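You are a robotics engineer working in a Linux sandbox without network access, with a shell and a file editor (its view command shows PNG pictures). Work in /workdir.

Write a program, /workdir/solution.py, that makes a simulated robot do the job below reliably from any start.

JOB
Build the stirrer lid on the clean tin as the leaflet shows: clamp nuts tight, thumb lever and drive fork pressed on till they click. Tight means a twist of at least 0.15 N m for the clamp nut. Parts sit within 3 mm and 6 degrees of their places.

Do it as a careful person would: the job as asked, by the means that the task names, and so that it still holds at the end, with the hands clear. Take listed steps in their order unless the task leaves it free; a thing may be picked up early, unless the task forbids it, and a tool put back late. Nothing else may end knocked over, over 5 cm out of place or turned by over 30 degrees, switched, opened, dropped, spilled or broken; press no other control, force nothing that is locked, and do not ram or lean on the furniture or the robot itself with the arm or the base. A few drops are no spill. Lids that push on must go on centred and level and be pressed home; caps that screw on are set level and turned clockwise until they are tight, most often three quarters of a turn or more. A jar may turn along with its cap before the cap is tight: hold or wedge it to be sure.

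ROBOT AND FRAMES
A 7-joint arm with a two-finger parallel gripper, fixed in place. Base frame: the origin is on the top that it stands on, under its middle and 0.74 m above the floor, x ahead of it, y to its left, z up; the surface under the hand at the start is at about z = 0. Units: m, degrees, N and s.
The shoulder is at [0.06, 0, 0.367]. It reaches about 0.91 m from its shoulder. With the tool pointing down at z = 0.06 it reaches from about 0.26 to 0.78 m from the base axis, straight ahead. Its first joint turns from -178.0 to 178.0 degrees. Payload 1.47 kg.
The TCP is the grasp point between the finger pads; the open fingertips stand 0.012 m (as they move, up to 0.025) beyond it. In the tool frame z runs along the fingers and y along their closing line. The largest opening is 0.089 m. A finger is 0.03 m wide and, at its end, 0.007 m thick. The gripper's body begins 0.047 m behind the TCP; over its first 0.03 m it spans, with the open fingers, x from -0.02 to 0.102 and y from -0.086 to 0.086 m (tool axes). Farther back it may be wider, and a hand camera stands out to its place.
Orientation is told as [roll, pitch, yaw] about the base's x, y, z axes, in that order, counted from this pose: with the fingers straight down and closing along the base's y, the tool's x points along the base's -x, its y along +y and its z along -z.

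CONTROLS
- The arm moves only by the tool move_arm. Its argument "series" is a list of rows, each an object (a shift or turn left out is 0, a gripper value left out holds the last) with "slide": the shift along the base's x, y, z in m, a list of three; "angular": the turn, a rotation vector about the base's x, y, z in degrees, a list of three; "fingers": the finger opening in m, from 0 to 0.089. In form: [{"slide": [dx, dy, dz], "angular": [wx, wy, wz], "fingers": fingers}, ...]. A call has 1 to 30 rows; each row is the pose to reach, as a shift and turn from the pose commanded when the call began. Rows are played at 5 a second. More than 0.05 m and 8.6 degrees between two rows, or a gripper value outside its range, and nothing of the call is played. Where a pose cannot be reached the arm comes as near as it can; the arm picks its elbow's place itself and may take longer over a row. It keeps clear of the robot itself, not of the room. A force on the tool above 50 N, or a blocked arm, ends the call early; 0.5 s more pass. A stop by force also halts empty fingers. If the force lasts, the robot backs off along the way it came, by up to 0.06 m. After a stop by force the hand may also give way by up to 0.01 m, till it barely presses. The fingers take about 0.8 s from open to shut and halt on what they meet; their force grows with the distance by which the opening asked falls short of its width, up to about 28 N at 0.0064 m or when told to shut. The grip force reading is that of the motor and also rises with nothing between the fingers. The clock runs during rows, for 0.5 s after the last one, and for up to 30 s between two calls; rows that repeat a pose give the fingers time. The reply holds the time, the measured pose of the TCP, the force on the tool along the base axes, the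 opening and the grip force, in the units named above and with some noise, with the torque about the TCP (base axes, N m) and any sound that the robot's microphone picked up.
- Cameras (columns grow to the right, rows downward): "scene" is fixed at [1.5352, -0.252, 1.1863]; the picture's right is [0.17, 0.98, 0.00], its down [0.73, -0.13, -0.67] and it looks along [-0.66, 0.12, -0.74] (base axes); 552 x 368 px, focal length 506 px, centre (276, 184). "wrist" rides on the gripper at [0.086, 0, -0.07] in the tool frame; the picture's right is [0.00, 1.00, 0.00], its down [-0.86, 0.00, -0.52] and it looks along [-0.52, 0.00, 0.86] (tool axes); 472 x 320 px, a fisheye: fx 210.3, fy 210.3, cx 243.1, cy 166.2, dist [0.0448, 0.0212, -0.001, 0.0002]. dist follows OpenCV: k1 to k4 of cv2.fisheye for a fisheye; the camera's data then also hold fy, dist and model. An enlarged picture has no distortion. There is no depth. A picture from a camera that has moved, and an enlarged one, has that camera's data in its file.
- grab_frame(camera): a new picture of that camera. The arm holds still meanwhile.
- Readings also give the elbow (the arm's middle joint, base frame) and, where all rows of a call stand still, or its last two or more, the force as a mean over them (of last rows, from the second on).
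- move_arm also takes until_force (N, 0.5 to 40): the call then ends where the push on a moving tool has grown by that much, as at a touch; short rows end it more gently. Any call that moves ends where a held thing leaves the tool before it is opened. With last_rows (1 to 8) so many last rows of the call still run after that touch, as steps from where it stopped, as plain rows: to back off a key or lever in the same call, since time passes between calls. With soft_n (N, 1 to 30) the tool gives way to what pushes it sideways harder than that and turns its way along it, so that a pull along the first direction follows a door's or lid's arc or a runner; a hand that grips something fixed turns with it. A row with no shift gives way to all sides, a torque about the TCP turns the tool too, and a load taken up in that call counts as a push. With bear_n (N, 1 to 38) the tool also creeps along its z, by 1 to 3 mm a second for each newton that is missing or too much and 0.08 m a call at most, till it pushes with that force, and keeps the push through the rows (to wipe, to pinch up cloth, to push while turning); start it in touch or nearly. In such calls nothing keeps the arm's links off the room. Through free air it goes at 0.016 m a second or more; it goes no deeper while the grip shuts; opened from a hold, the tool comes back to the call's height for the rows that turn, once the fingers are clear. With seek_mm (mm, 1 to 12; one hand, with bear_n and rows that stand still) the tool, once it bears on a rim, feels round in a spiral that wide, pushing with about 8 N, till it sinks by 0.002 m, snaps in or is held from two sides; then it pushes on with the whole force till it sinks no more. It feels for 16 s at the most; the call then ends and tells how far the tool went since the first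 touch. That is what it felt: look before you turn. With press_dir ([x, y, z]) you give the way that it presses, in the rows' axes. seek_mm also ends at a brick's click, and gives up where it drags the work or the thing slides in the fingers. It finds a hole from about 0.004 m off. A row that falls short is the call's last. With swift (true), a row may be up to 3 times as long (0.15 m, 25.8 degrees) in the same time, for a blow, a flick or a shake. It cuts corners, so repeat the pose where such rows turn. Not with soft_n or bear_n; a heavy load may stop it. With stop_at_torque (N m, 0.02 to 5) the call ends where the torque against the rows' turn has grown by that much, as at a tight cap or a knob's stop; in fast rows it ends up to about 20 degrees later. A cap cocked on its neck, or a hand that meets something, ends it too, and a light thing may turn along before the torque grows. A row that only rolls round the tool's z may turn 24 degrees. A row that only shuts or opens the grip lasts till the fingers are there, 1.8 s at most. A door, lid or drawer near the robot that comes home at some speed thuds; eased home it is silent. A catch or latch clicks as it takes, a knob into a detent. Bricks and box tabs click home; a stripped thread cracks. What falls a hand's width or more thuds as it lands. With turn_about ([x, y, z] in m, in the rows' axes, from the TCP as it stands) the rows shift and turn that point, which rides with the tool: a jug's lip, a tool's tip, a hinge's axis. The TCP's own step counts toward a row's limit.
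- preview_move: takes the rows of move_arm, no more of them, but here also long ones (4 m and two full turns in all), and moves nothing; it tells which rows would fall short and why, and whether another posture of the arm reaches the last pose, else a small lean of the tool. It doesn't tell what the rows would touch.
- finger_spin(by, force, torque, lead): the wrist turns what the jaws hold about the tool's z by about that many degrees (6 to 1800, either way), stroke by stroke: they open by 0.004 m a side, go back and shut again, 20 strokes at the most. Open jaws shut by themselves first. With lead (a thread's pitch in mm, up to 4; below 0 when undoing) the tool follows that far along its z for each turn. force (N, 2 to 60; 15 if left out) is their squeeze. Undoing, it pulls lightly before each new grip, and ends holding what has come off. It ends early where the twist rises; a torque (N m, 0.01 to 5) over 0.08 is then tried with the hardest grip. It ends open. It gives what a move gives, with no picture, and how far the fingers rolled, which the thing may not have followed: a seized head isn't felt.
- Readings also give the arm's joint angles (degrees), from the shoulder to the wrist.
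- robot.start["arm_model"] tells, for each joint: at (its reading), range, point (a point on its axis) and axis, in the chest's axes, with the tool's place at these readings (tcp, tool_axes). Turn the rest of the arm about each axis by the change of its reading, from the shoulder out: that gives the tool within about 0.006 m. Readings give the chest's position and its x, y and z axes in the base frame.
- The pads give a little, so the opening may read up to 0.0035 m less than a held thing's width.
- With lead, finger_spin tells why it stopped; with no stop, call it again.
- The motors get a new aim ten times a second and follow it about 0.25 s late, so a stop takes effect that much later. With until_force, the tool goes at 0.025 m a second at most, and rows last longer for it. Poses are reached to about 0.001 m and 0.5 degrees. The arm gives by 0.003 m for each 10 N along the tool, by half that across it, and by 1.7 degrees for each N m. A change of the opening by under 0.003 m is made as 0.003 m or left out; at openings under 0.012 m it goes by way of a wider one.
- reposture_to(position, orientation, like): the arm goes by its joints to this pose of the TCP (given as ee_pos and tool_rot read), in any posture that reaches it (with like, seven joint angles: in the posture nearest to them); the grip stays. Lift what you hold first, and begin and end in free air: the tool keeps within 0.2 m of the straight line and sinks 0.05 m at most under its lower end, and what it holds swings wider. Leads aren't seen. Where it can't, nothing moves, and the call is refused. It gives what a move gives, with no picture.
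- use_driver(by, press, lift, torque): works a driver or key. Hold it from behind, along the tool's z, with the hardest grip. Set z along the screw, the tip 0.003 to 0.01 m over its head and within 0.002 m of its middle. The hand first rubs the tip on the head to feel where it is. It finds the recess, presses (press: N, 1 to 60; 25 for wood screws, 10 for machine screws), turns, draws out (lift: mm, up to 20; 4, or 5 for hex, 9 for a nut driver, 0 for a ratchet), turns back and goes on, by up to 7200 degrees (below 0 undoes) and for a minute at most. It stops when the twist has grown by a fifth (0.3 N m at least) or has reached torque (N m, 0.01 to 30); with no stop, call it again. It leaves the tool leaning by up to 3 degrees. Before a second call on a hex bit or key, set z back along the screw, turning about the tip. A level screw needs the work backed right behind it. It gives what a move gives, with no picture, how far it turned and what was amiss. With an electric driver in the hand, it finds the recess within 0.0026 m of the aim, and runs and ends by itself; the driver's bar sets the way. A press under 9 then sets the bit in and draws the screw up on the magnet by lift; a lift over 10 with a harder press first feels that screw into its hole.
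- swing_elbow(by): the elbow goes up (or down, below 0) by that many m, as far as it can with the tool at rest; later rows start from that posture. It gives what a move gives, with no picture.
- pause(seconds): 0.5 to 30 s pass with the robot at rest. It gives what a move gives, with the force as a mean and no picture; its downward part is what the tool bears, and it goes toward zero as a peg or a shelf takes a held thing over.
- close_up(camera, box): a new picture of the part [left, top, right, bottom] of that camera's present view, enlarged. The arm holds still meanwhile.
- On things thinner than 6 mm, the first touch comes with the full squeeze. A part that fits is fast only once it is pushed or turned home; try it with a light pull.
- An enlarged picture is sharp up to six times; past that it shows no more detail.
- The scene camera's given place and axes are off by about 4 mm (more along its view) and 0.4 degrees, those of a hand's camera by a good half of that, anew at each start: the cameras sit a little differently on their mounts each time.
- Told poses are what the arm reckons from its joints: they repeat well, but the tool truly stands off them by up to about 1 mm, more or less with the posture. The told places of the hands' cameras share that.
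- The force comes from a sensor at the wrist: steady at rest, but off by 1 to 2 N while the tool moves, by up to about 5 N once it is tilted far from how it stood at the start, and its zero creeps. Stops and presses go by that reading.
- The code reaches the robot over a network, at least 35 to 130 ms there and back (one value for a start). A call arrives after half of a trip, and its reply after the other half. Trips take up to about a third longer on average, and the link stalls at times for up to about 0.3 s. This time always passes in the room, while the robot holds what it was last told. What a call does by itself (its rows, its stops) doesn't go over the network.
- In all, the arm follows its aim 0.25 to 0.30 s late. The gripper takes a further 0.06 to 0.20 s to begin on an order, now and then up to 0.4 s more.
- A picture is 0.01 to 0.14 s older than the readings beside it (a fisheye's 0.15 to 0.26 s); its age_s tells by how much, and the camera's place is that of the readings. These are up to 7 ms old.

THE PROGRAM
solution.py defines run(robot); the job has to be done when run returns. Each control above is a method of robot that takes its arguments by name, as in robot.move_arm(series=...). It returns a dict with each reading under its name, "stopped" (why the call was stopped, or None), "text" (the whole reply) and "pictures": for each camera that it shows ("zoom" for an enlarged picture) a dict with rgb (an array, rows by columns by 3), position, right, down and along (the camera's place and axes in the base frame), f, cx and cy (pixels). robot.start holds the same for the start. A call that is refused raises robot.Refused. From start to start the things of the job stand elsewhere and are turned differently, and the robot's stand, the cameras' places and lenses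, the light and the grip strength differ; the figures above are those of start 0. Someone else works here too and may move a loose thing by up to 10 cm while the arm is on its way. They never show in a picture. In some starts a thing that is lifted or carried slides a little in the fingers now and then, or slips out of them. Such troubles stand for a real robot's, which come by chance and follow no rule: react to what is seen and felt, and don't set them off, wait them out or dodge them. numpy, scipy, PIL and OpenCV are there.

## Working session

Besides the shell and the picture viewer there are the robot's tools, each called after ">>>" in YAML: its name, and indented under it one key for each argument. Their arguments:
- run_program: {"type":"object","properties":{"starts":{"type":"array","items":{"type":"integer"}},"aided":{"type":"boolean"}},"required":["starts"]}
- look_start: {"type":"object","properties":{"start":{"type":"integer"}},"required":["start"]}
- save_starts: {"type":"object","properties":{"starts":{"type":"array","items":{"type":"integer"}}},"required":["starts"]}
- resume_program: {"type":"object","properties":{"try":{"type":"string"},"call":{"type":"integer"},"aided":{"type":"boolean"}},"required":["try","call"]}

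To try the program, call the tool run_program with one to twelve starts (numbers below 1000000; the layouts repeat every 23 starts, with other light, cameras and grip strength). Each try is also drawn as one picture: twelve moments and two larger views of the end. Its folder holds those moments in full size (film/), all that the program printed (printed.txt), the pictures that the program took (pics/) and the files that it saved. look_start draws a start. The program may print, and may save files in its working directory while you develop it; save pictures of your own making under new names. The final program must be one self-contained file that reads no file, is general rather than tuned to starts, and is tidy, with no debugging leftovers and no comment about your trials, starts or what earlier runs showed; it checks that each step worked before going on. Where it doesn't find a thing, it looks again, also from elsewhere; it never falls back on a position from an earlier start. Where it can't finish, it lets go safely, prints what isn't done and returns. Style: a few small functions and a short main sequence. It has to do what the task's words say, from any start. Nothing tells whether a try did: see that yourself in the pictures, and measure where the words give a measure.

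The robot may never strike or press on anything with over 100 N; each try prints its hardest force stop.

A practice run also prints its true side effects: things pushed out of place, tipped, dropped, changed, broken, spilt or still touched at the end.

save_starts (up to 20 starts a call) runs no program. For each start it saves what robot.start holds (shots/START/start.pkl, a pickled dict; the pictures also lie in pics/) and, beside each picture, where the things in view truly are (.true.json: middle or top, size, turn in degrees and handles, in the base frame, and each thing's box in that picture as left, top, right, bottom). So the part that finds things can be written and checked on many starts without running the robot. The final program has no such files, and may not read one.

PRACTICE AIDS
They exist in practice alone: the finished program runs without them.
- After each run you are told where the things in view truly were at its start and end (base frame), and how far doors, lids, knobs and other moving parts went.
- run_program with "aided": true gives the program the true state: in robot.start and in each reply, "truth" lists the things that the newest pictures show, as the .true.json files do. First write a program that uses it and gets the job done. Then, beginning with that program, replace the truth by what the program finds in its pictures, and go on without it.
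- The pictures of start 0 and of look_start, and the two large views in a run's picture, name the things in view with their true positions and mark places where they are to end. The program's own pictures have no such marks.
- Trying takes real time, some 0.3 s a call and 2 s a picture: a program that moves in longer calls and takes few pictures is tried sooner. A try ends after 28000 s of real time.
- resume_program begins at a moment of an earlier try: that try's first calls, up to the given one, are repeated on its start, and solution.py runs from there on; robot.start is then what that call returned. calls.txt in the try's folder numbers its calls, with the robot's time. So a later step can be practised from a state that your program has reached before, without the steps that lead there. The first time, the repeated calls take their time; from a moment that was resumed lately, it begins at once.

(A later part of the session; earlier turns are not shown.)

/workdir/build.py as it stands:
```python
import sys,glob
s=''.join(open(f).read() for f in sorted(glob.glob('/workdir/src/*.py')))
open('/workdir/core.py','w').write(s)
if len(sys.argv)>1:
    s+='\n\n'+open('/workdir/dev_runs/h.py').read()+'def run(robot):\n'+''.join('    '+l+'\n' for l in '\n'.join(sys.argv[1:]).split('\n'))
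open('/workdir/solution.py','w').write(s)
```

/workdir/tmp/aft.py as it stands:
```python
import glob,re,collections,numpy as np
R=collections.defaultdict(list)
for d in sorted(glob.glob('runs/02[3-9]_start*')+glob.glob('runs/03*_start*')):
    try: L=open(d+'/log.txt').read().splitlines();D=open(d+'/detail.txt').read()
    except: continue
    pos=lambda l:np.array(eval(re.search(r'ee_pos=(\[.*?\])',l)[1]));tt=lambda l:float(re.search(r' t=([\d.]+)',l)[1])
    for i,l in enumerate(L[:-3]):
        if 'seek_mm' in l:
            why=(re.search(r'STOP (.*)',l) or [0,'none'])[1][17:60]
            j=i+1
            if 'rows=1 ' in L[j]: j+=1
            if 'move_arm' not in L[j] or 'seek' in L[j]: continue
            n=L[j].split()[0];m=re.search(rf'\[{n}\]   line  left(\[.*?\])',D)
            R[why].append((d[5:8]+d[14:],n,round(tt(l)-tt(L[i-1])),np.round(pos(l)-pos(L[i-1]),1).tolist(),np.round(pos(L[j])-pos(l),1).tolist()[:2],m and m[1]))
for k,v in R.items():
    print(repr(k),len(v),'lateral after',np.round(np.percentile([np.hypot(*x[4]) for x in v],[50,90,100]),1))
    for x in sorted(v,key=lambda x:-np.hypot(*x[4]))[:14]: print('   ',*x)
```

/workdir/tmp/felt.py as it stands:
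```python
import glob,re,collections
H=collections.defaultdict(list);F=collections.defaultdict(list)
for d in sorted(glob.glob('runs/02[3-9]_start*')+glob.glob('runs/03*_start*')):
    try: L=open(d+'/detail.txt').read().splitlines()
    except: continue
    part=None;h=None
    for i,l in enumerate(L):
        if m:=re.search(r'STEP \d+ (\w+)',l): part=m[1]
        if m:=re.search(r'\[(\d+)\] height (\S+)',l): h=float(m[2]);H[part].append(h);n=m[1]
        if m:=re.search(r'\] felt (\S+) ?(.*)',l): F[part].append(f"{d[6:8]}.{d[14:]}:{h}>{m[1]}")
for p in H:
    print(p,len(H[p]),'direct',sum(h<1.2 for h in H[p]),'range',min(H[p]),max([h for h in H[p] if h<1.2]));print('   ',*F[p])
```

```bash
cd /workdir && python3 tmp/felt.py; python3 tmp/aft.py; cat src/b_models.py
```

```text
paddle 28 direct 28 range -2.1 0.7
   
lid 28 direct 25 range -1.3 1.0
    23.3:6.1>3.2 23.3:3.2>0.3 23.5:3.8>-1.1
seal 26 direct 25 range -2.6 0.7
    23.5:3.3>-2.3
clamp 107 direct 67 range -1.1 1.0
    23.0:2.2>1.7 23.2:1.5>1.3 23.2:1.6>1.3 23.3:1.5>1.2 23.3:2.0>2.0 23.3:22.6>0.8 23.3:1.6>1.0 23.4:11.1>2.9 23.4:2.8>1.4 23.5:2.4>2.5 23.5:17.3>8.7 23.5:8.4>-7.9 23.5:19.6>-2.9 23.5:23.5>0.9 25.10:22.5>-0.4 25.11:21.8>0.4 25.23:3.8>1.1 25.29:1.6>1.5 25.29:1.3>1.2 25.7:21.4>-1.1 25.7:22.2>0.1 25.7:21.2>-0.5 25.8:22.2>0.9 25.8:21.5>0.6 26.25:2.0>2.0 26.26:20.5>0.9 26.28:20.6>-1.0 26.7:21.0>-0.7 31.1:21.5>-0.2 31.1:4.5>0.8 31.25:1.5>1.5 31.26:1.3>1.3 31.30:3.5>0.2 31.31:22.8>1.5 31.9:22.4>0.8
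nut 100 direct 78 range -0.8 1.1
    23.3:1.5>1.0 23.3:1.4>1.0 23.4:3.8>0.4 23.5:5.7>0.8 23.5:3.5>-0.4 23.5:2.5>2.0 23.6:3.5>-0.1 25.1:2.9>-0.5 25.1:1.5>-0.3 25.1:2.9>-0.2 25.11:2.9>-0.6 25.27:2.4>-1.0 25.7:4.5>-0.6 25.7:2.6>-0.5 25.7:1.9>-1.5 25.8:2.5>-1.1 25.8:2.6>-1.1 26.7:2.8>-0.8 26.7:2.5>-1.0 26.9:3.1>-0.1 31.31:2.9>-0.8 31.9:3.1>-0.5
slide 31 direct 10 range -1.4 0.5
    23.4:1.4>0.2 23.5:2.1>-2.7 23.5:7.8>2.5 23.5:7.7>2.7 23.5:2.7>2.6 23.5:2.3>1.8 25.1:2.1>0.1 25.10:5.6>-0.2 25.11:4.8>0.5 25.23:5.8>0.7 25.7:3.9>-1.2 25.8:3.4>-1.4 26.1:9.5>4.6 26.1:4.6>4.8 26.26:4.8>-0.8 26.28:2.9>-0.8 26.7:4.2>-1.1 29.9:4.7>-0.4 31.1:5.5>0.2 31.26:4.8>-0.7 31.31:4.0>-0.8
spring 29 direct 12 range -1.5 0.9
    23.0:8.7>-0.4 23.4:11.0>-0.0 23.5:10.9>-0.0 23.5:6.7>-2.3 25.1:11.9>0.8 25.10:3.4>2.4 25.23:15.6>11.7 25.23:10.6>2.8 25.27:3.2>-6.6 25.29:2.1>2.1 25.7:8.8>-0.3 26.7:2.4>1.9 26.9:9.1>-1.1 31.1:8.7>-0.6 31.30:9.9>-1.1 31.31:1.8>1.0
lever 42 direct 16 range -1.6 0.9
    23.0:7.4>-0.1 23.3:6.9>-0.4 23.5:2.9>2.7 23.5:2.8>0.9 25.1:1.9>1.8 25.1:1.4>0.9 25.10:7.5>-0.2 25.11:7.1>-0.3 25.23:5.5>-3.2 25.23:1.9>-6.4 25.23:6.6>-2.0 25.23:5.5>-3.2 26.1:10.6>10.6 26.1:5.6>5.5 26.1:6.8>6.8 26.1:6.8>6.9 26.1:7.6>7.6 26.1:7.0>7.0 26.1:5.0>4.0 26.1:7.2>7.1 26.25:7.2>6.7 26.25:8.7>1.2 26.28:6.3>-1.0 26.7:6.8>-0.3 31.31:6.7>-0.7 31.9:9.0>1.6
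fork 23 direct 13 range -3.2 0.5
    23.5:10.6>0.3 26.25:7.4>-0.9 26.26:4.6>-3.1 26.28:7.1>-1.4 26.7:3.9>2.7 26.7:8.7>-0.3 26.9:6.0>-1.5 30.9:6.5>-0.8 31.1:6.7>-0.8 31.26:5.9>-1.5
'' 44 lateral after [1.9 4.7 7.2]
    0234 1004 17 [-0.9, 1.9, -1.3] [-3.7, 6.2] [-3.7, 6.2, -5.1]
    03126 1114 18 [1.2, -1.2, -7.5] [0.3, -6.2] [0.3, -6.2, -1.7]
    03125 359 17 [-2.4, 2.6, 0.1] [-0.3, 6.0] [-0.3, 6.0, -3.3]
    02529 705 18 [-0.9, 3.6, -0.1] [0.6, 5.3] [0.6, 5.3, -2.1]
    0235 1558 17 [-3.2, -0.3, -1.9] [-4.4, 1.9] [-4.4, 1.9, -6.5]
    02511 984 18 [2.8, 4.4, -4.2] [0.1, 4.6] [0.1, 4.6, -3.6]
    03130 440 17 [-3.1, 3.3, -3.3] [-4.0, 0.2] [-4.0, 0.2, -3.8]
    0233 807 17 [0.5, 1.3, -0.5] [-2.3, -2.7] [-2.3, -2.7, -3.6]
    02527 1550 17 [-2.9, 0.8, -3.4] [-3.3, -0.8] [-3.3, -0.8, -5.5]
    0251 1065 17 [-0.5, 2.8, -1.9] [-0.2, 3.3] [-0.2, 3.3, -3.1]
    02510 1005 17 [-1.1, 2.8, -1.0] [-0.5, 3.1] [-0.5, 3.1, -3.4]
    0234 627 17 [-1.6, 1.2, -3.4] [-2.5, 1.4] [-2.5, 1.4, -4.5]
    0233 335 17 [2.2, 2.4, 0.0] [2.8, 0.6] [2.8, 0.6, -0.9]
    0234 426 17 [-1.8, 1.7, -1.5] [-2.3, -1.6] [-2.3, -1.6, -3.5]
' it sank and bears again, or is held from t' 86 lateral after [0.4 0.7 1.3]
    02625 376 8 [0.2, -1.5, 0.0] [-0.4, -1.2] [-0.4, -1.2, -0.4]
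    02523 6207 7 [-0.6, 1.7, -8.6] [0.9, 0.5] [0.9, 0.5, -0.5]
    0235 1206 12 [4.7, -2.4, -4.8] [0.9, 0.3] [0.9, 0.3, -0.1]
    0267 984 7 [1.5, 1.1, -3.5] [0.8, -0.3] [0.8, -0.3, -0.1]
    02523 6283 6 [-0.8, 0.1, -8.4] [-0.2, 0.8] [-0.2, 0.8, 0.7]
    02626 1002 9 [3.6, -2.2, -5.6] [0.8, -0.2] [0.8, -0.2, 0.6]
    03131 1166 10 [3.1, -0.8, -4.9] [0.7, 0.4] [0.7, 0.4, -0.8]
    0235 1464 6 [-3.4, 1.3, -9.1] [0.2, 0.7] [0.2, 0.7, -0.9]
    0267 1301 8 [-1.5, -3.4, -0.5] [0.7, -0.2] [0.7, -0.2, 0.4]
    02625 1257 3 [-0.4, 0.5, -7.6] [0.6, 0.4] [0.6, 0.4, -0.1]
    0233 1103 8 [0.0, -2.6, -7.3] [0.5, -0.5] [0.5, -0.5, -0.4]
    0230 1072 4 [-1.1, 1.1, -7.7] [0.7, -0.1] [0.7, -0.1, -0.3]
    02523 5924 3 [0.1, 0.2, -5.1] [0.6, 0.3] [0.6, 0.3, 0.0]
    02529 430 8 [-2.2, -0.9, -0.2] [0.5, 0.4] [0.5, 0.4, -0.4]
' the force on the tool passed its limit at ' 2 lateral after [2.8 4.4 4.8]
    03131 343 3 [5.5, -3.6, 15.0] [-4.6, 1.4] [-4.6, 1.4, -5.4]
    0233 162 1 [1.1, -1.9, -2.9] [0.7, -0.2] None
' the arm was blocked (hand on something out' 2 lateral after [1.9 2.4 2.6]
    02523 6036 4 [5.5, 8.1, -7.8] [2.0, 1.6] None
    02523 6034 12 [-0.7, 6.7, -4.8] [1.1, 0.6] None


FINGERTIP = 25.0  # how far the nearly shut fingertips stand beyond the TCP


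def fingertip(opening):
    return FINGERTIP - 56.3 + np.sqrt(56.3 ** 2 - (opening / 2 - 8.5) ** 2)


@lru_cache(None)
def finger_shape(opening):
    """The fingers and their links in the tool frame."""
    tip, y = fingertip(opening), opening / 2
    fingers = [box(x, (s * (y + y0), s * (y + y1)), z) for s in (-1, 1) for x, y0, y1, z in [
        ((-16, 16), 0, 7, (tip - 41, tip)), ((-8.5, 8.5), 5, 13.5, (tip - 41, tip - 8)),
        ((-15, 15), 1, 19, (-50, tip - 40)), ((-9, 9), 10, 36, (-60, tip - 48))]]
    return Shape(*fingers, box((-9, 9), (-55 - 0.75 * y, 55 + 0.75 * y), (-85, tip - 55)), step=6)


PALM = Shape(box((-28, 35), (-54, 54), (-90, -45), 12), box((-39, 41), (-55, 55), (-155, -90), 20),
             box((-58, -30), (-28, 28), (-122, -77)), rod(45, (-290, -155)), box((35, 90), (-8, 8), (-135, -85)),
             box((-15, 15), (-15, 15), (-28, 4), frame=pose((86, 0, -70), (0, -31, 0))), step=8)
STAND = Shape(box((-137, 137), (-137, 213), (0, 100)), rod(68, (100, 370), 60), rod(35, (100, 900), -100, 165), step=20)
STUDS = [turned(Z, a) for a in (55, 125, -125, -55)]  # seen from the lid's middle, 44 mm out

JIG = Shape(box((-94.5, 115), (-75, 75), (0, 5.5)), rod(60, (5.5, 24)), rod(55.1, (24, 132)),
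            rod(51, (12, 132), sign=-1), box((65.6, 77.3), (-19.5, 19.5), (5.5, 130), 1.5),
            *[rod(2.5, (130, 146.5), 71.5, y) for y in (-15, 15)], step=4)
PADDLE = Shape(rod(49.3, (0, 5)), rod(43, (0, 5), sign=-1), rod(7.1, (5, 49)), rod(3.95, (49, 181)),
               *[box((7, 44.5), (-1, 1), (-19, 19), frame=turned(Z, a) @ pose((0, 0, 25), (20, 0, 0))) for a in (0, 180)],
               step=3)
LID = Shape(rod(50, (0, 10)), rod(57.8, (10, 13.8)), rod(12.75, (13.8, 32.3)), rod(4.45, (0, 32.3), sign=-1),
            box((-72.2, -19.7), (-16.6, 16.6), (13.8, 24.1)), box((-67.8, -23.4), (-13.55, 13.55), (19.9, 24.1), sign=-1),
            box((22.3, 37.5), (-7.6, 7.6), (13.8, 43.6), 1), box((26.3, 33.5), (-3.6, 3.6), (43.6, 52.7)),
            box((51.3, 124.2), (-10.6, 10.6), (10.2, 24.1), 2), rod(2.7, (24.1, 34.6), 61.9),
            *[rod(2.85, (13.8, 36.5), 44, frame=T) for T in STUDS],
            *[box((48, 56), (y - 1.2, y + 1.2), (13.8, 17), frame=T) for T in STUDS for y in (-10.5, 10.5)], step=2.5)
SEAL = Shape(rod(9.9, (0, 13.9)), rod(4.4, (0, 13.9), sign=-1), step=1.3)
CLAMP = Shape(box((-9, 21.8), (-7.85, 7.85), (0, 11.7)), box((15.7, 21.8), (-7.85, 7.85), (-11.7, 0)),
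              rod(3.6, (0, 11.7), sign=-1), step=1.6)
NUT = Shape(rod(6.95, (0, 13.5)), rod(10.9, (13.5, 27)), rod(3.1, (0, 11), sign=-1), step=1.3)
SLIDE = Shape(box((-20.5, 20.5), (-11.85, 11.85), (0, 4.6)), box((-6.2, 6.2), (-5.85, 5.85), (4.6, 24), 1.5), step=1.6)
SPRING = Shape(rod(6.2, (0, 17)), rod(5.2, (0, 17), sign=-1), step=1.3)
LEVER = Shape(box((-9.5, 72.1), (-8.85, 8.85), (0, 11.5), 2), box((-4.4, 4.4), (-4.4, 4.4), (0, 11.5), sign=-1))
FORK = Shape(rod(9, (0, 11)), rod(4.35, (0, 11), sign=-1), box((-23.8, 23.8), (-5.9, 5.9), (11, 18.9)),
             *[box((s * 17.3, s * 23.8), (-4.6, 4.6), (18.9, 29.2)) for s in (-1, 1)], step=1.6)
REST = Shape(box((-100, 100), (-13.5, 13.5), (0, 12)), step=4)
PAGE = pose((0, -96, 1.5), (-29.6, 0, 0))
LEAFLET = Shape(box((-210, 210), (-96, 96), (0, 1.5)), box((-210, 210), (0, 3), (0, 304), frame=PAGE),
                *[box((x + 0.8, x + 99.8), (-0.5, 0), (z + 0.8, z + 87.5), frame=PAGE)
                  for x in (-201.2, -100.6, 0, 100.6) for z in (7.5, 95.8, 184.1)],
                box((105, 196), (-1, 0), (12, 75), frame=PAGE), step=10)


def flats(axis, width, centre, half, cost=0):
    """A place for the pads: the closing direction, the width, and points on the plane midway between the faces."""
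    grid = np.stack(np.meshgrid(*[np.linspace(-h, h, 7 if h else 1) for h in half]), -1).reshape(-1, 3)
    return [(axis, width, grid + centre, cost)]


def barrel(radius, centre, half, cost=0, every=15):
    """Places for the pads on an upright cylinder."""
    return [flats(carry(turned(Z, angle), X), 2 * radius, centre, Z * half, cost)[0] for angle in range(0, 180, every)]


@dataclass(eq=False)
class Kind:
    """A sort of thing. The rests are the turns in which it can lie; from each the hand can bring it to an earlier one."""
    name: str
    shape: Shape
    hue: float = None  # the angle of its tint from red toward yellow; grey things have none
    rests: list = field(default_factory=lambda: [(0, 0, 0)])
    fold: int = 1  # how often in a turn about its z it looks the same
    count: int = 1
    usual: int = 0  # the rest in which it is laid out
    leans: list = ()  # turns from which it tips into the first rest
    shiny: bool = False
    pinches: list = ()

    def __post_init__(self):
        self.rests, self.leans = ([self.laid(pose(turn=turn)) for turn in turns] for turns in (self.rests, self.leans))

    def laid(self, turn):
        """The pose in which it stands on the origin, so turned."""
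        points = carry(turn, self.shape.points)
        return pose(-(points.min(0) + points.max(0) * (1, 1, 0)) * (0.5, 0.5, 1)) @ turn

    def contrast(self, colours):
        """The channels in which its edges show best."""
        if self.shiny:
            return np.dstack([0.4 * colours[..., 0], np.tanh(colours[..., 1:] / 0.7)])
        return colours * np.float32([1.7, 1.3, 1.3])

    def paint(self, colours, tolerance=22):
        """How well each colour suits it, from 0 to 1."""
        red, yellow = np.moveaxis(np.nan_to_num(colours[..., 1:]), -1, 0)
        strength = np.hypot(red, yellow)
        if self.hue is None:
            return np.clip((0.4 - strength) / 0.25, 0, 1)
        off = np.abs((np.degrees(np.arctan2(yellow, red)) - self.hue + 180) % 360 - 180)
        return np.clip((strength - 0.12) / 0.15, 0, 1) * np.clip((tolerance - off) / 10, 0, 1)


ROUND = 24
UPRIGHT, LYING, OVERTURNED, SIDES = (0, 0, 0), (0, -90, 0), (180, 0, 0), [(90, 0, 0), (-90, 0, 0)]
KINDS = {kind.name: kind for kind in [
    Kind("jig", JIG),
    Kind("leaflet", LEAFLET),
    Kind("lid", LID, pinches=barrel(12.9, Z * 25, 6) + flats(Y, 15.6, (30, 0, 34), (6, 0, 8)) + flats(X, 15.6, (30, 0, 37), (0, 6, 5))
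         + [pinch for T in STUDS for pinch in barrel(3, carry(T, 44 * X + 29 * Z), 7, 6, 30)]),
    Kind("clamp rest", REST, 58, fold=2),
    Kind("paddle", PADDLE, None, [UPRIGHT, (0, -104.5, 0)], 2, pinches=barrel(4, Z * 165, 13) + barrel(4, Z * 130, 13, 3)),
    Kind("lever", LEVER, -3, [UPRIGHT, *SIDES, OVERTURNED], leans=[(35, 0, 0), (-35, 0, 0), (78, 0, 0)],
         pinches=flats(Y, 18, (5, 0, 7), (12, 0, 4)) + flats(X, 82, (31.3, 0, 5.7), (0, 6, 5), 3)),
    Kind("seal", SEAL, 180, [UPRIGHT, LYING], ROUND, pinches=barrel(10, Z * 8.5, 4.5)),
    Kind("clamp", CLAMP, 48, [(0, -26, 0), (0, 90, 0), OVERTURNED, *SIDES], count=4, leans=[UPRIGHT],
         pinches=flats(Y, 16, (6, 0, 7.5), (12, 0, 3.5)) + flats(Y, 16, (3, 0, 4), (7, 0, 4), 4)
         + flats(X, 31, (6.4, 0, 6), (0, 7, 5)) + flats(Z, 12, (0, 0, 6), (9, 7, 0))),
    Kind("nut", NUT, 78, [UPRIGHT, LYING, OVERTURNED], ROUND, 4, usual=1, shiny=True, pinches=barrel(11, Z * 22, 5)),
    Kind("slide", SLIDE, None, [UPRIGHT, (107, 0, 0), (0, 126, 0)], 2, leans=[(25, 0, 0), (0, 35, 0)],
         pinches=flats(Y, 12, (0, 0, 17), (5, 0, 6)) + flats(X, 12.5, (0, 0, 17), (0, 4, 6))
         + flats(Y, 24, (0, 0, 2.3), (16, 0, 2), 4) + flats(X, 41, (0, 0, 2.3), (0, 10, 2), 4)),
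    Kind("fork", FORK, None, [UPRIGHT, (100.5, 0, 0), OVERTURNED], 2, usual=1,
         pinches=flats(X, 48, (0, 0, 19), (0, 5, 7)) + flats(Y, 18, (0, 0, 7), (0, 0, 4)) + flats(X, 18, (0, 0, 5), (0, 0, 4), 2)),
    Kind("spring", SPRING, None, [UPRIGHT, LYING], ROUND, pinches=barrel(6.3, Z * 12, 5))]}


@dataclass(eq=False)
class Thing:
    kind: Kind
    pose: np.ndarray
    score: float = 0.0  # how well it matched the pictures
    loose: bool = True  # not yet in its place
    fast: bool = False  # felt to be on its thread or pressed on, so that it must not be pulled

    @property
    def middle(self):
        return carry(self.pose, self.kind.shape.middle)

    @property
    def points(self):
        return carry(self.pose, self.kind.shape.points)

    def hides(self, points, eye):
        back = inv(self.pose)
        return self.kind.shape.hides(carry(back, points), carry(back, eye))
```

```bash
cd /workdir && sed -n 352,364p runs/031_start25/log.txt | cut -c1-330; sed -n 355,362p runs/031_start25/calls.txt | cut -c1-200; echo; sed -n 1108,1120p runs/031_start26/log.txt | cut -c1-330; echo; sed -n 338,347p runs/031_start31/log.txt | cut -c1-400
```

```text
352 close_up {'camera': 'wrist'} rows=0 
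353 close_up {'camera': 'wrist'} rows=0 
354 close_up {'camera': 'wrist'} rows=0 
355 move_arm {} rows=3 t=473.9 ee_pos=[521.1, -91.8, 193.7] tool_rot=[0.2, -19.6, 79.6] ft_force=[-0.1, 0.0, -0.7] mean force=[-0.02, -0.05, -0.79] ft_torque=[0.04, 0.0, 0.0] width=16.0 gripper_force=27.9
356 move_arm {'until_force': 4} rows=27 t=478.9 ee_pos=[521.7, -91.8, 169.7] tool_rot=[0.2, -19.5, 79.6] ft_force=[0.2, -0.3, 0.0] ft_torque=[0.06, 0.01, 0.01] width=16.0 gripper_force=27.3 STOP stopped in row 22: the force on the tool changed by as much as was asked; the commanded pose now lies on the row's line, as far along a
357 move_arm {'bear_n': 6, 'seek_mm': 4, 'press_dir': [0, 0, -1]} rows=2 t=496.2 ee_pos=[519.3, -89.2, 169.8] tool_rot=[0.0, -19.2, 79.2] ft_force=[-1.9, -7.1, 5.4] mean force=[-0.47, -0.58, 5.42] ft_torque=[-0.04, 0.06, 0.01] width=16.0 gripper_force=28.5
358 move_arm {} rows=1 t=497.6 ee_pos=[518.9, -89.2, 169.7] tool_rot=[0.0, -19.2, 79.1] ft_force=[0.1, -0.3, -0.7] mean force=[0.09, -0.24, -0.33] ft_torque=[0.08, 0.02, 0.01] width=23.1 gripper_force=0.0
359 move_arm {} rows=6 t=499.4 ee_pos=[519.0, -83.2, 196.5] tool_rot=[0.2, -19.7, 79.6] ft_force=[0.0, -0.3, -0.7] mean force=[-0.03, -0.21, -0.57] ft_torque=[0.08, 0.01, 0.01] width=23.1 gripper_force=0.1
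360 move_arm {} rows=3 t=500.8 ee_pos=[519.6, -83.2, 219.4] tool_rot=[0.2, -19.7, 79.6] ft_force=[0.0, -0.1, -0.6] mean force=[-0.09, -0.04, -0.23] ft_torque=[0.05, 0.02, 0.01] width=23.1 gripper_force=0.0
361 reposture_to {} rows=0 t=501.9 ee_pos=[524.1, -79.8, 244.4] tool_rot=[0.0, -14.8, 80.1] ft_force=[-0.3, 0.0, -0.7] ft_torque=[0.06, -0.04, -0.01] width=23.1 gripper_force=0.0
362 move_arm {} rows=3 t=503.1 ee_pos=[523.9, -80.0, 244.3] tool_rot=[0.0, -15.1, 80.1] ft_force=[0.0, 0.0, -0.8] mean force=[-0.03, -0.08, -0.76] ft_torque=[0.03, 0.0, 0.0] width=23.1 gripper_force=0.1
363 close_up {'camera': 'wrist'} rows=0 
364 reposture_to {} rows=0 t=505.3 ee_pos=[516.2, -63.3, 247.3] tool_rot=[0.0, 0.1, 160.2] ft_force=[0.0, 0.0, -0.6] ft_torque=[0.01, 0.01, 0.01] width=23.1 gripper_force=0.0
355 473.9 s move_arm
356 478.9 s move_arm
357 496.2 s move_arm
358 497.6 s move_arm
359 499.4 s move_arm
360 500.8 s move_arm
361 501.9 s reposture_to
362 503.1 s move_arm

1108 close_up {'camera': 'wrist'} rows=0 
1109 close_up {'camera': 'wrist'} rows=0 
1110 move_arm {} rows=3 t=1583.8 ee_pos=[515.0, -123.3, 217.9] tool_rot=[-1.4, 84.7, -136.6] ft_force=[0.3, 0.7, 0.2] mean force=[0.19, 0.64, 0.09] ft_torque=[-0.04, 0.02, -0.05] width=48.0 gripper_force=26.8
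1111 move_arm {'until_force': 4} rows=17 t=1586.1 ee_pos=[515.2, -123.2, 210.2] tool_rot=[-1.4, 84.7, -136.6] ft_force=[0.0, 0.8, 1.2] ft_torque=[-0.01, 0.0, -0.04] width=48.0 gripper_force=28.0 STOP stopped in row 9: the force on the tool changed by as much as was asked; the commanded pose now lies on the row's line, as far alo
1112 move_arm {'bear_n': 6, 'seek_mm': 4, 'press_dir': [0, 0, -1]} rows=2 t=1604.3 ee_pos=[516.4, -124.4, 202.7] tool_rot=[-4.4, 85.0, -140.1] ft_force=[-3.9, 7.9, 5.7] mean force=[-0.4, 0.75, 5.93] ft_torque=[0.21, 0.06, 0.12] width=48.0 gripper_force=27.4
1113 move_arm {} rows=1 t=1606.2 ee_pos=[516.3, -124.2, 202.7] tool_rot=[-5.2, 85.0, -140.8] ft_force=[0.2, 0.8, 0.3] mean force=[0.19, 0.73, 0.47] ft_torque=[-0.04, 0.03, -0.08] width=55.2 gripper_force=0.0
1114 move_arm {} rows=6 t=1608.0 ee_pos=[516.7, -130.6, 231.0] tool_rot=[-1.7, 84.7, -138.4] ft_force=[0.1, 0.6, 0.1] mean force=[0.18, 0.64, 0.21] ft_torque=[-0.01, 0.0, -0.05] width=55.2 gripper_force=0.2
1115 move_arm {} rows=4 t=1609.5 ee_pos=[516.7, -130.1, 261.9] tool_rot=[-1.7, 84.6, -138.4] ft_force=[0.3, 0.6, 0.2] mean force=[0.17, 0.45, 0.43] ft_torque=[-0.03, 0.01, -0.05] width=55.2 gripper_force=0.0
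1116 reposture_to {} rows=0 t=1611.3 ee_pos=[603.7, -154.0, 391.7] tool_rot=[-0.2, 56.3, -136.9] ft_force=[0.4, 0.6, 0.1] ft_torque=[-0.06, 0.04, -0.01] width=55.2 gripper_force=0.0
1117 reposture_to {} rows=0 t=1613.0 ee_pos=[531.4, -137.3, 270.4] tool_rot=[0.2, 19.9, -80.1] ft_force=[0.6, 0.6, 0.4] ft_torque=[-0.13, 0.09, 0.03] width=55.2 gripper_force=0.1
1118 move_arm {} rows=3 t=1614.2 ee_pos=[530.7, -137.2, 266.9] tool_rot=[0.2, 19.9, -80.2] ft_force=[0.4, 0.5, 0.2] mean force=[0.48, 0.32, 0.23] ft_torque=[-0.11, 0.07, 0.03] width=55.2 gripper_force=0.0
1119 close_up {'camera': 'wrist'} rows=0 
1120 move_arm {} rows=3 t=1615.4 ee_pos=[530.8, -137.2, 270.1] tool_rot=[0.2, 19.9, -80.2] ft_force=[0.5, 0.6, 0.4] mean force=[0.46, 0.51, 0.44] ft_torque=[-0.12, 0.08, 0.02] width=55.2 gripper_force=0.1

338 close_up {'camera': 'wrist'} rows=0 
339 close_up {'camera': 'wrist'} rows=0 
340 move_arm {} rows=3 t=452.4 ee_pos=[522.7, -89.0, 193.2] tool_rot=[0.0, -5.1, 80.2] ft_force=[-0.1, 0.4, -0.9] mean force=[-0.05, 0.34, -0.86] ft_torque=[-0.07, 0.0, -0.03] width=16.0 gripper_force=27.8
341 move_arm {'until_force': 4} rows=27 t=457.5 ee_pos=[523.0, -88.8, 169.9] tool_rot=[0.0, -5.1, 80.2] ft_force=[-0.1, 0.5, -0.3] ft_torque=[-0.09, 0.03, -0.03] width=16.0 gripper_force=27.9 STOP stopped in row 22: the force on the tool changed by as much as was asked; the commanded pose now lies on the row's line, as far along as the tool got
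342 move_arm {'bear_n': 6, 'seek_mm': 4, 'press_dir': [0, 0, -1]} rows=2 t=460.6 ee_pos=[528.5, -92.4, 184.9] tool_rot=[-0.9, -5.0, 80.2] ft_force=[1.6, -1.0, 9.4] mean force=[-5.13, -0.67, 12.82] ft_torque=[-0.08, -0.06, -0.05] width=0.0 gripper_force=22.2 STOP stopped in row 2: the force on the tool passed its limit at 257 N (the readings are from after the stop); the commanded pose is now the m
343 move_arm {} rows=4 t=462.1 ee_pos=[523.9, -91.0, 211.8] tool_rot=[-0.3, -5.0, 80.2] ft_force=[0.0, 0.5, -0.9] mean force=[-0.23, 0.41, -0.77] ft_torque=[-0.09, 0.02, -0.03] width=0.0 gripper_force=21.4
344 reposture_to {} rows=0 t=463.1 ee_pos=[521.7, -130.9, 200.6] tool_rot=[0.1, -0.1, 79.8] ft_force=[-0.3, 0.1, -0.5] ft_torque=[-0.04, -0.02, -0.03] width=0.0 gripper_force=21.5
345 move_arm {} rows=3 t=464.3 ee_pos=[521.9, -130.7, 200.9] tool_rot=[0.0, -0.1, 79.8] ft_force=[-0.1, 0.1, -0.8] mean force=[-0.19, 0.26, -0.86] ft_torque=[-0.03, 0.0, -0.02] width=0.0 gripper_force=21.7
346 close_up {'camera': 'wrist'} rows=0 
347 close_up {'camera': 'wrist'} rows=0 
```

```bash
cd /workdir && python3 build.py "
arm = Arm.__new__(Arm); arm.robot = robot; arm.clicks = 0; arm.note(robot.pause(seconds=0.5)); arm.aim = home = arm.pose
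PX[0] = Proxy(robot)
def show(tag, rep):
    arm.note(rep); print(tag, p6(inv(pose(home[:3, 3])) @ arm.pose @ inv(pose(-home[:3, 3]) @ home)), r1(rep['ft_force']), rep['width'], rep['t'], rep['stopped'])
def here():
    r = arm.reply; return dict(position=r['ee_pos'], orientation=r['tool_rot'], like=r['joint angles'])
def to_home():
    angles = Rotation.from_matrix((home @ DOWN)[:3, :3]).as_euler('xyz', degrees=True)
    return robot.reposture_to(position=list(home[:3, 3] / 1000), orientation=list(angles), like=arm.reply['joint angles'])
variants = [('reposture held', lambda: robot.reposture_to(**here()), False), ('soft held', lambda: robot.move_arm(series=[{}], soft_n=1), False), ('pause', lambda: robot.pause(seconds=0.5), True),
            ('elbow', lambda: robot.swing_elbow(by=0.0), True), ('home held', to_home, False)]
for k, (name, f, opened) in enumerate(variants):
    rep = robot.move_arm(series=[{}, {}], bear_n=6, seek_mm=4, press_dir=[0, 0, -1]); show('seek', rep)
    if k == 0: print(rep['text']); print({a: b for a, b in rep.items() if a not in KEYS})
    if opened: show('open', robot.move_arm(series=[{'fingers': 0.029}]))
    try: show(name, f())
    except robot.Refused as e: print(name, 'refused', e)
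    if not opened: show('open', robot.move_arm(series=[{'fingers': 0.029}]))
    show('zero', robot.move_arm(series=[{'slide': [0, 0, 0.0005]}] * 3))
    arm.aim = arm.pose; arm.line(home); show('home', arm.reply); show('shut', robot.move_arm(series=[{'fingers': 0}]))
"
```

```text
(no output)
```

>>> resume_program:
  try: "031_start25"
  call: 356

```text
start 25: the program ran to its end; ended at 587 s after 31 calls; force stops 0; side effects: wt clamp is still touched; picture: runs/033_start25/film.png
truly, at the start (base frame, m): stirrer paddle middle [0.274, -0.022, 0.092], turned -135.0 degrees; stirrer lid middle [0.838, -0.286, 0.027], turned -158.0 degrees; shaft seal middle [0.598, -0.225, 0.007], turned 126.0 degrees; rim clamp middle [0.603, 0.054, 0.007], turned 63.0 degrees; rim clamp middle [0.282, 0.28, 0.007], turned 165.0 degrees; rim clamp middle [0.311, 0.117, 0.007], turned -48.0 degrees; rim clamp middle [0.635, 0.117, 0.007], turned 17.0 degrees; pouring slide middle [0.363, 0.021, 0.012], turned -36.0 degrees; lever spring middle [0.409, 0.185, 0.009], turned 84.0 degrees; clamp nut middle [0.577, 0.146, 0.011], turned -174.0 degrees; clamp nut middle [0.324, 0.209, 0.011], turned 7.0 degrees; clamp nut middle [0.368, 0.411, 0.011], turned -58.0 degrees; clamp nut middle [0.451, 0.119, 0.011], turned 80.0 degrees; thumb lever middle [0.785, -0.038, 0.006], turned -162.0 degrees; drive fork middle [0.627, -0.112, 0.008], turned 158.0 degrees; clamp rest middle [0.424, 0.255, 0.006], turned 135.0 degrees
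truly, at the end (base frame, m): stirrer paddle middle [0.531, -0.035, 0.104], turned -44.0 degrees; stirrer lid middle [0.512, -0.016, 0.152], turned 136.0 degrees; shaft seal middle [0.531, -0.034, 0.166], turned 120.0 degrees; rim clamp middle [0.603, 0.054, 0.007], turned 63.0 degrees; rim clamp middle [0.483, -0.044, 0.14], turned -172.0 degrees; rim clamp middle [0.311, 0.117, 0.007], turned -48.0 degrees; rim clamp middle [0.524, -0.083, 0.14], turned -101.0 degrees; pouring slide middle [0.363, 0.021, 0.012], turned -36.0 degrees; lever spring middle [0.409, 0.185, 0.009], turned 84.0 degrees; clamp nut middle [0.577, 0.146, 0.011], turned -174.0 degrees; clamp nut middle [0.324, 0.209, 0.011], turned 7.0 degrees; clamp nut middle [0.368, 0.411, 0.011], turned -58.0 degrees; clamp nut middle [0.451, 0.119, 0.011], turned 80.0 degrees; thumb lever middle [0.785, -0.038, 0.006], turned -162.0 degrees; drive fork middle [0.681, 0.02, 0.008], turned 100.0 degrees; leaflet middle [0.436, -0.31, 0.133], turned 146.0 degrees
.0001, 0.0, 0.3671]
chest axes: [[1.0, 0.0, 0.0001], [0.0, 1.0, 0.0], [-0.0001, 0.0, 1.0]]
{"joints allow a turn about the tool's z of": [120.0, -300.0], 'the tool went since the first touch': [-0.0023, 0.0024, 0.0003]}
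reposture held [-2.2, 2.5, 0.3, 0.1, -0.2, 0.0] [0.2, 0.2, 0.9] 0.016 498.1 None
open [-2.3, 2.5, 0.1, 0.1, -0.1, 0.1] [-0.1, 0.0, -0.5] 0.0292 499.1 None
zero [-2.2, 2.5, 0.3, 0.1, -0.2, 0.0] [0.0, 0.0, -0.5] 0.0292 500.4 None
home [0.5, -0.5, 0.5, 0.1, -0.1, 0.1] [-0.2, -0.1, -0.6] 0.0292 501.6 None
shut [0.5, -0.4, 0.4, 0.1, -0.1, 0.1] [-0.1, 0.0, -0.6] 0.016 502.9 None
seek [-1.6, -3.7, 0.2, 0.2, -0.3, 1.6] [-0.7, -0.4, 0.8] 0.016 511.0 stopped in row 2: it sank and bears again, or is held from two sides; the commanded pose is now the measured one
soft held [-1.6, -3.6, 0.2, 0.2, -0.4, 1.6] [0.2, -0.1, -0.4] 0.016 511.9 None
open [-1.7, -3.6, 0.2, 0.2, -0.4, 1.6] [0.2, -0.1, -0.7] 0.0292 512.9 None
zero [-1.6, -3.7, 0.2, 0.2, -0.4, 1.6] [0.1, -0.2, -0.7] 0.0292 514.1 None
home [0.5, 0.1, 0.3, 0.2, 0.1, 0.3] [0.0, -0.1, -0.5] 0.0292 515.3 None
shut [0.6, 0.0, 0.8, 0.2, 0.1, 0.3] [-0.2, 0.1, 0.7] 0.016 516.6 None
seek [1.3, 3.7, 1.1, -0.2, 0.1, -0.1] [-3.1, -2.9, 4.9] 0.016 533.8 None
open [1.1, 3.8, 1.0, -0.3, 0.1, -0.1] [-0.2, -0.1, -0.7] 0.0288 535.4 None
pause [1.2, 3.7, 1.1, -0.3, 0.1, -0.1] [-0.1, -0.1, -0.8] 0.0288 536.5 None
zero [1.7, 5.4, -0.4, -0.3, 0.1, -0.1] [0.0, -1.6, 1.1] 0.0292 537.8 None
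home [0.4, 0.4, -0.7, 0.2, 0.1, -0.1] [0.1, -0.2, -0.6] 0.0288 539.0 None
shut [0.8, -0.1, 0.1, 0.1, 0.2, -0.1] [-0.1, -0.6, 1.5] 0.016 540.2 None
seek [-3.0, 0.6, 0.3, 0.2, -0.3, -1.5] [-1.7, -3.8, 5.7] 0.016 557.3 None
open [-3.2, 0.6, 0.2, 0.2, -0.3, -1.5] [0.0, -0.2, -0.7] 0.0292 559.1 None
elbow [-3.2, 0.6, 0.3, 0.2, -0.3, -1.5] [0.0, -0.2, -0.6] 0.0292 560.1 None
zero [-2.6, 3.4, -1.7, 0.8, -0.3, -1.1] [0.3, -0.7, 0.4] 0.0292 561.3 None
home [-1.0, 0.7, -0.5, -0.1, 0.3, -0.3] [0.1, 0.0, -0.6] 0.0292 562.5 None
shut [-0.8, 0.6, 0.0, -0.2, 0.2, -0.3] [0.5, -0.3, 0.8] 0.016 563.7 None
seek [-4.8, -2.3, 1.1, -0.3, 0.1, -0.8] [-2.9, -0.6, 7.3] 0.016 580.8 None
home held [-1.0, -2.1, 0.9, -0.5, 0.3, -0.3] [-2.6, -3.0, 3.7] 0.016 581.6 None
open [-1.0, -2.1, 0.8, -0.5, 0.3, -0.3] [-0.2, 0.1, -0.5] 0.0292 583.3 None
zero [-0.4, -0.2, 0.7, 0.2, -0.1, 0.2] [0.0, -0.1, -0.5] 0.0292 584.5 None
home [0.4, -0.2, -0.2, -0.1, 0.1, -0.1] [0.1, -0.1, -0.6] 0.0292 585.7 None
shut [0.4, -0.4, -0.1, -0.1, 0.1, -0.2] [-0.3, -0.5, -0.1] 0.016 586.9 None
```

```bash
cd /workdir && python3 build.py "
arm = Arm.__new__(Arm); arm.robot = robot; arm.clicks = 0; arm.note(robot.pause(seconds=0.5)); arm.aim = home = arm.pose
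PX[0] = Proxy(robot)
def show(tag, rep):
    arm.note(rep); print(tag, p6(inv(pose(home[:3, 3])) @ arm.pose @ inv(pose(-home[:3, 3]) @ home)), r1(rep['ft_force']), rep['width'], rep['t'], (rep['stopped'] or '')[:50])
def here():
    r = arm.reply; return dict(position=r['ee_pos'], orientation=r['tool_rot'], like=r['joint angles'])
variants = [('soft held', lambda: robot.move_arm(series=[{}] * 3, soft_n=1)), ('soft up', lambda: robot.move_arm(series=[{'slide': [0, 0, 0.001]}] * 2, soft_n=1)),
            ('bear', lambda: robot.move_arm(series=[{}] * 2, bear_n=1, soft_n=1, press_dir=[0, 0, -1])), ('rep', lambda: robot.reposture_to(**here()))]
for k, (name, f) in enumerate(variants * 2):
    for _ in range(4):
        rep = robot.move_arm(series=[{}, {}], bear_n=6, seek_mm=4, press_dir=[0, 0, -1]); show('seek', rep)
        if not rep['stopped']: break
        arm.aim = arm.pose; arm.line(home)
    j = arm.joints
    try: show(name, f())
    except robot.Refused as e: print(name, 'refused', e)
    print('   joints', r1(np.degrees(arm.joints - j)))
    show('open', robot.move_arm(series=[{'fingers': 0.029}]))
    show('zero', robot.move_arm(series=[{'slide': [0, 0, 0.0005]}] * 3))
    arm.aim = arm.pose; arm.line(home); show('shut', robot.move_arm(series=[{'fingers': 0}]))
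"
```

```text
(no output)
```

>>> resume_program:
  try: "031_start25"
  call: 356

```text
start 25: the program ran to its end; ended at 709 s after 59 calls; force stops 0; side effects: wt clamp is still touched; picture: runs/034_start25/film.png
truly, at the start (base frame, m): stirrer paddle middle [0.274, -0.022, 0.092], turned -135.0 degrees; stirrer lid middle [0.838, -0.286, 0.027], turned -158.0 degrees; shaft seal middle [0.598, -0.225, 0.007], turned 126.0 degrees; rim clamp middle [0.603, 0.054, 0.007], turned 63.0 degrees; rim clamp middle [0.282, 0.28, 0.007], turned 165.0 degrees; rim clamp middle [0.311, 0.117, 0.007], turned -48.0 degrees; rim clamp middle [0.635, 0.117, 0.007], turned 17.0 degrees; pouring slide middle [0.363, 0.021, 0.012], turned -36.0 degrees; lever spring middle [0.409, 0.185, 0.009], turned 84.0 degrees; clamp nut middle [0.577, 0.146, 0.011], turned -174.0 degrees; clamp nut middle [0.324, 0.209, 0.011], turned 7.0 degrees; clamp nut middle [0.368, 0.411, 0.011], turned -58.0 degrees; clamp nut middle [0.451, 0.119, 0.011], turned 80.0 degrees; thumb lever middle [0.785, -0.038, 0.006], turned -162.0 degrees; drive fork middle [0.627, -0.112, 0.008], turned 158.0 degrees; clamp rest middle [0.424, 0.255, 0.006], turned 135.0 degrees
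truly, at the end (base frame, m): stirrer paddle middle [0.53, -0.035, 0.104], turned -43.0 degrees; stirrer lid middle [0.512, -0.016, 0.152], turned 136.0 degrees; shaft seal middle [0.531, -0.034, 0.167], turned 122.0 degrees; rim clamp middle [0.603, 0.054, 0.007], turned 63.0 degrees; rim clamp middle [0.482, -0.043, 0.14], turned -173.0 degrees; rim clamp middle [0.311, 0.117, 0.007], turned -48.0 degrees; rim clamp middle [0.524, -0.084, 0.14], turned -101.0 degrees; pouring slide middle [0.363, 0.021, 0.012], turned -36.0 degrees; lever spring middle [0.409, 0.185, 0.009], turned 84.0 degrees; clamp nut middle [0.577, 0.146, 0.011], turned -174.0 degrees; clamp nut middle [0.324, 0.209, 0.011], turned 7.0 degrees; clamp nut middle [0.368, 0.411, 0.011], turned -58.0 degrees; clamp nut middle [0.451, 0.119, 0.011], turned 80.0 degrees; thumb lever middle [0.785, -0.038, 0.006], turned -162.0 degrees; drive fork middle [0.681, 0.02, 0.008], turned 100.0 degrees; leaflet middle [0.436, -0.31, 0.133], turned 146.0 degrees
.9, -0.1, -0.4, 0.9, -0.2, 0.2] [0.0, -0.1, -0.6] 0.0292 564.8 
shut [0.0, 0.1, 0.9, -0.2, 0.1, -0.3] [0.0, 0.0, -0.7] 0.016 567.3 
seek [1.3, 1.2, 0.8, -0.1, 0.0, -0.4] [-4.5, -0.5, 6.5] 0.016 584.5 
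rep [1.2, 1.2, 0.8, -0.1, 0.0, -0.4] [0.3, -0.1, 0.5] 0.016 585.4 
   joints [0.0, -0.1, 0.0, 0.0, 0.0, 0.0, 0.0]
open [1.2, 1.2, 0.7, -0.1, 0.0, -0.4] [0.1, -0.1, -0.3] 0.0292 586.8 
zero [1.3, 1.1, 1.7, -0.1, 0.0, -0.4] [0.0, -0.1, -0.5] 0.0292 588.0 
shut [-0.1, -0.3, 0.1, -0.1, -0.1, 0.2] [0.6, 0.0, 0.9] 0.016 590.5 
seek [-3.0, 0.5, -0.2, -0.3, -0.2, -1.3] [-4.1, -8.4, 8.3] 0.016 607.7 
soft held [-4.2, 0.5, 0.1, -0.6, 0.1, -0.8] [2.0, -2.6, -0.6] 0.016 608.9 
   joints [0.1, 0.0, -0.1, -0.1, -0.7, 0.4, 0.1]
open [-4.6, 2.4, -0.1, -0.2, 0.2, -0.8] [-0.1, -0.2, -0.6] 0.0292 610.1 
zero [-4.5, 2.4, 0.9, -0.2, 0.2, -0.8] [-0.2, -0.2, -0.5] 0.0292 611.4 
shut [0.2, 0.1, 0.0, -0.1, -0.3, 0.2] [-0.1, -0.1, 0.0] 0.016 613.8 
seek [-2.6, -3.4, -0.3, 0.5, -0.7, 1.0] [0.1, 0.6, 0.3] 0.016 621.4 stopped in row 2: it sank and bears again, or is h
seek [-3.0, -3.1, -0.2, 0.4, -0.5, 1.4] [-0.4, 0.5, 0.5] 0.016 630.3 stopped in row 2: it sank and bears again, or is h
seek [0.9, 0.6, 0.0, -0.0, 0.0, 0.2] [-2.3, -0.6, 5.0] 0.016 648.7 
soft up [0.5, 0.6, 0.2, 0.0, -0.5, 0.1] [0.0, -2.0, 0.4] 0.016 649.7 
   joints [-0.1, -0.2, 0.1, 0.5, 0.5, -0.5, -0.5]
open [1.1, 1.9, -0.2, 0.0, -0.5, 0.1] [0.0, -0.3, -0.6] 0.0292 650.8 
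zero [1.2, 1.8, 0.0, 0.0, -0.5, 0.1] [-0.1, -0.2, -0.6] 0.0292 652.0 
shut [-0.4, 0.0, 0.3, -0.1, 0.0, -0.1] [-0.1, -0.5, -0.6] 0.016 654.4 
seek [-1.6, -4.2, -0.2, 0.5, -0.4, 0.9] [-0.9, 0.5, 0.8] 0.016 662.0 stopped in row 2: it sank and bears again, or is h
seek [-0.5, 0.1, -0.2, -0.2, -0.1, 0.2] [-3.2, -4.6, 5.6] 0.016 680.5 
bear [-1.3, 0.1, -0.1, -0.1, -0.1, 0.2] [0.3, -2.9, 0.6] 0.016 681.5 
   joints [-0.1, -0.1, 0.1, 0.2, 0.2, 0.0, -0.2]
open [-1.4, 2.2, -0.5, -0.1, -0.1, 0.7] [-0.2, -0.2, -0.6] 0.0292 682.5 
zero [-1.3, 1.9, -0.3, -0.1, -0.1, 0.7] [-0.2, -0.1, -0.5] 0.0292 683.8 
shut [-0.1, 0.0, 0.9, -0.1, 0.0, -0.2] [0.0, -0.1, -0.5] 0.016 686.2 
seek [-3.4, 0.8, 0.6, -0.1, -0.2, -0.5] [-2.1, -7.6, 5.2] 0.016 703.4 
rep [-3.6, 0.8, 0.6, -0.1, -0.2, -0.5] [0.1, -0.9, 0.3] 0.016 704.3 
   joints [0.0, 0.0, 0.1, 0.0, 0.0, 0.0, 0.0]
open [-3.6, 0.8, 0.5, -0.1, -0.2, -0.5] [-0.1, -0.3, -0.6] 0.0292 705.5 
zero [-3.6, 0.8, 0.5, -0.1, -0.2, -0.5] [-0.1, -0.3, -0.6] 0.0292 706.7 
shut [0.5, 0.0, 0.5, -0.1, -0.2, 0.0] [-0.3, -0.3, -0.5] 0.016 709.2
```

```bash
cd /workdir && cat runs/034_start25/printed.txt
```

```text
seek [-1.9, 2.6, 0.3, 0.1, -0.2, 0.0] [-0.9, -2.5, 5.9] 0.016 497.2 
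soft held [-1.9, 2.6, 0.2, 0.1, -0.2, 0.0] [-1.0, -2.5, 6.0] 0.016 498.5 
   joints [0.0, 0.0, 0.0, 0.0, 0.0, 0.1, 0.0]
open [-2.4, 2.5, 0.2, 0.1, -0.1, 0.1] [0.0, 0.0, -0.6] 0.0292 500.1 
zero [-2.5, 5.0, -1.4, 0.1, -0.2, 0.0] [-0.1, -1.9, 1.0] 0.0292 501.3 
shut [-0.6, 0.0, -0.2, 0.1, -0.2, 0.0] [0.2, -0.2, 0.0] 0.016 503.8 
seek [-3.3, -3.3, -0.1, 0.6, -0.3, 1.1] [0.3, 0.4, 0.3] 0.016 511.4 stopped in row 2: it sank and bears again, or is h
seek [1.1, 0.5, -0.2, -0.2, -0.1, 0.1] [-0.4, -0.7, 5.4] 0.016 529.9 
soft up [0.5, 0.6, -0.1, -0.3, -0.0, 0.2] [0.7, -1.1, 2.0] 0.016 530.9 
   joints [0.1, -0.1, 0.0, 0.1, -0.1, 0.0, 0.1]
open [-0.3, 1.0, -0.8, 0.2, 0.1, 0.1] [-0.1, 0.0, -0.8] 0.0292 531.9 
zero [-0.4, 1.2, 0.0, 0.2, -0.0, 0.1] [-0.1, 0.1, -0.7] 0.0292 533.2 
shut [0.1, -0.3, -0.1, -0.3, -0.0, 0.2] [-0.2, 0.1, -0.6] 0.016 535.6 
seek [0.1, -4.5, -0.4, 0.4, -0.2, 1.2] [-0.2, 0.5, 0.0] 0.016 542.9 stopped in row 2: it sank and bears again, or is h
seek [-4.5, -1.2, -0.4, 0.6, -0.2, -0.1] [-3.2, -1.0, 10.5] 0.016 561.3 
bear [-5.2, -1.6, -0.3, 0.5, -0.2, -0.3] [2.7, -2.3, -0.5] 0.016 562.4 
   joints [0.0, -0.1, -0.1, 0.2, 0.0, -0.1, 0.1]
open [-6.1, -0.1, -0.6, 0.9, -0.2, 0.2] [0.0, 0.0, -0.7] 0.0292 563.6 
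zero [-5.9, -0.1, -0.4, 0.9, -0.2, 0.2] [0.0, -0.1, -0.6] 0.0292 564.8 
shut [0.0, 0.1, 0.9, -0.2, 0.1, -0.3] [0.0, 0.0, -0.7] 0.016 567.3 
seek [1.3, 1.2, 0.8, -0.1, 0.0, -0.4] [-4.5, -0.5, 6.5] 0.016 584.5 
rep [1.2, 1.2, 0.8, -0.1, 0.0, -0.4] [0.3, -0.1, 0.5] 0.016 585.4 
   joints [0.0, -0.1, 0.0, 0.0, 0.0, 0.0, 0.0]
open [1.2, 1.2, 0.7, -0.1, 0.0, -0.4] [0.1, -0.1, -0.3] 0.0292 586.8 
zero [1.3, 1.1, 1.7, -0.1, 0.0, -0.4] [0.0, -0.1, -0.5] 0.0292 588.0 
shut [-0.1, -0.3, 0.1, -0.1, -0.1, 0.2] [0.6, 0.0, 0.9] 0.016 590.5 
seek [-3.0, 0.5, -0.2, -0.3, -0.2, -1.3] [-4.1, -8.4, 8.3] 0.016 607.7 
soft held [-4.2, 0.5, 0.1, -0.6, 0.1, -0.8] [2.0, -2.6, -0.6] 0.016 608.9 
   joints [0.1, 0.0, -0.1, -0.1, -0.7, 0.4, 0.1]
open [-4.6, 2.4, -0.1, -0.2, 0.2, -0.8] [-0.1, -0.2, -0.6] 0.0292 610.1 
zero [-4.5, 2.4, 0.9, -0.2, 0.2, -0.8] [-0.2, -0.2, -0.5] 0.0292 611.4 
shut [0.2, 0.1, 0.0, -0.1, -0.3, 0.2] [-0.1, -0.1, 0.0] 0.016 613.8 
seek [-2.6, -3.4, -0.3, 0.5, -0.7, 1.0] [0.1, 0.6, 0.3] 0.016 621.4 stopped in row 2: it sank and bears again, or is h
seek [-3.0, -3.1, -0.2, 0.4, -0.5, 1.4] [-0.4, 0.5, 0.5] 0.016 630.3 stopped in row 2: it sank and bears again, or is h
seek [0.9, 0.6, 0.0, -0.0, 0.0, 0.2] [-2.3, -0.6, 5.0] 0.016 648.7 
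soft up [0.5, 0.6, 0.2, 0.0, -0.5, 0.1] [0.0, -2.0, 0.4] 0.016 649.7 
   joints [-0.1, -0.2, 0.1, 0.5, 0.5, -0.5, -0.5]
open [1.1, 1.9, -0.2, 0.0, -0.5, 0.1] [0.0, -0.3, -0.6] 0.0292 650.8 
zero [1.2, 1.8, 0.0, 0.0, -0.5, 0.1] [-0.1, -0.2, -0.6] 0.0292 652.0 
shut [-0.4, 0.0, 0.3, -0.1, 0.0, -0.1] [-0.1, -0.5, -0.6] 0.016 654.4 
seek [-1.6, -4.2, -0.2, 0.5, -0.4, 0.9] [-0.9, 0.5, 0.8] 0.016 662.0 stopped in row 2: it sank and bears again, or is h
seek [-0.5, 0.1, -0.2, -0.2, -0.1, 0.2] [-3.2, -4.6, 5.6] 0.016 680.5 
bear [-1.3, 0.1, -0.1, -0.1, -0.1, 0.2] [0.3, -2.9, 0.6] 0.016 681.5 
   joints [-0.1, -0.1, 0.1, 0.2, 0.2, 0.0, -0.2]
open [-1.4, 2.2, -0.5, -0.1, -0.1, 0.7] [-0.2, -0.2, -0.6] 0.0292 682.5 
zero [-1.3, 1.9, -0.3, -0.1, -0.1, 0.7] [-0.2, -0.1, -0.5] 0.0292 683.8 
shut [-0.1, 0.0, 0.9, -0.1, 0.0, -0.2] [0.0, -0.1, -0.5] 0.016 686.2 
seek [-3.4, 0.8, 0.6, -0.1, -0.2, -0.5] [-2.1, -7.6, 5.2] 0.016 703.4 
rep [-3.6, 0.8, 0.6, -0.1, -0.2, -0.5] [0.1, -0.9, 0.3] 0.016 704.3 
   joints [0.0, 0.0, 0.1, 0.0, 0.0, 0.0, 0.0]
open [-3.6, 0.8, 0.5, -0.1, -0.2, -0.5] [-0.1, -0.3, -0.6] 0.0292 705.5 
zero [-3.6, 0.8, 0.5, -0.1, -0.2, -0.5] [-0.1, -0.3, -0.6] 0.0292 706.7 
shut [0.5, 0.0, 0.5, -0.1, -0.2, 0.0] [-0.3, -0.3, -0.5] 0.016 709.2 
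```

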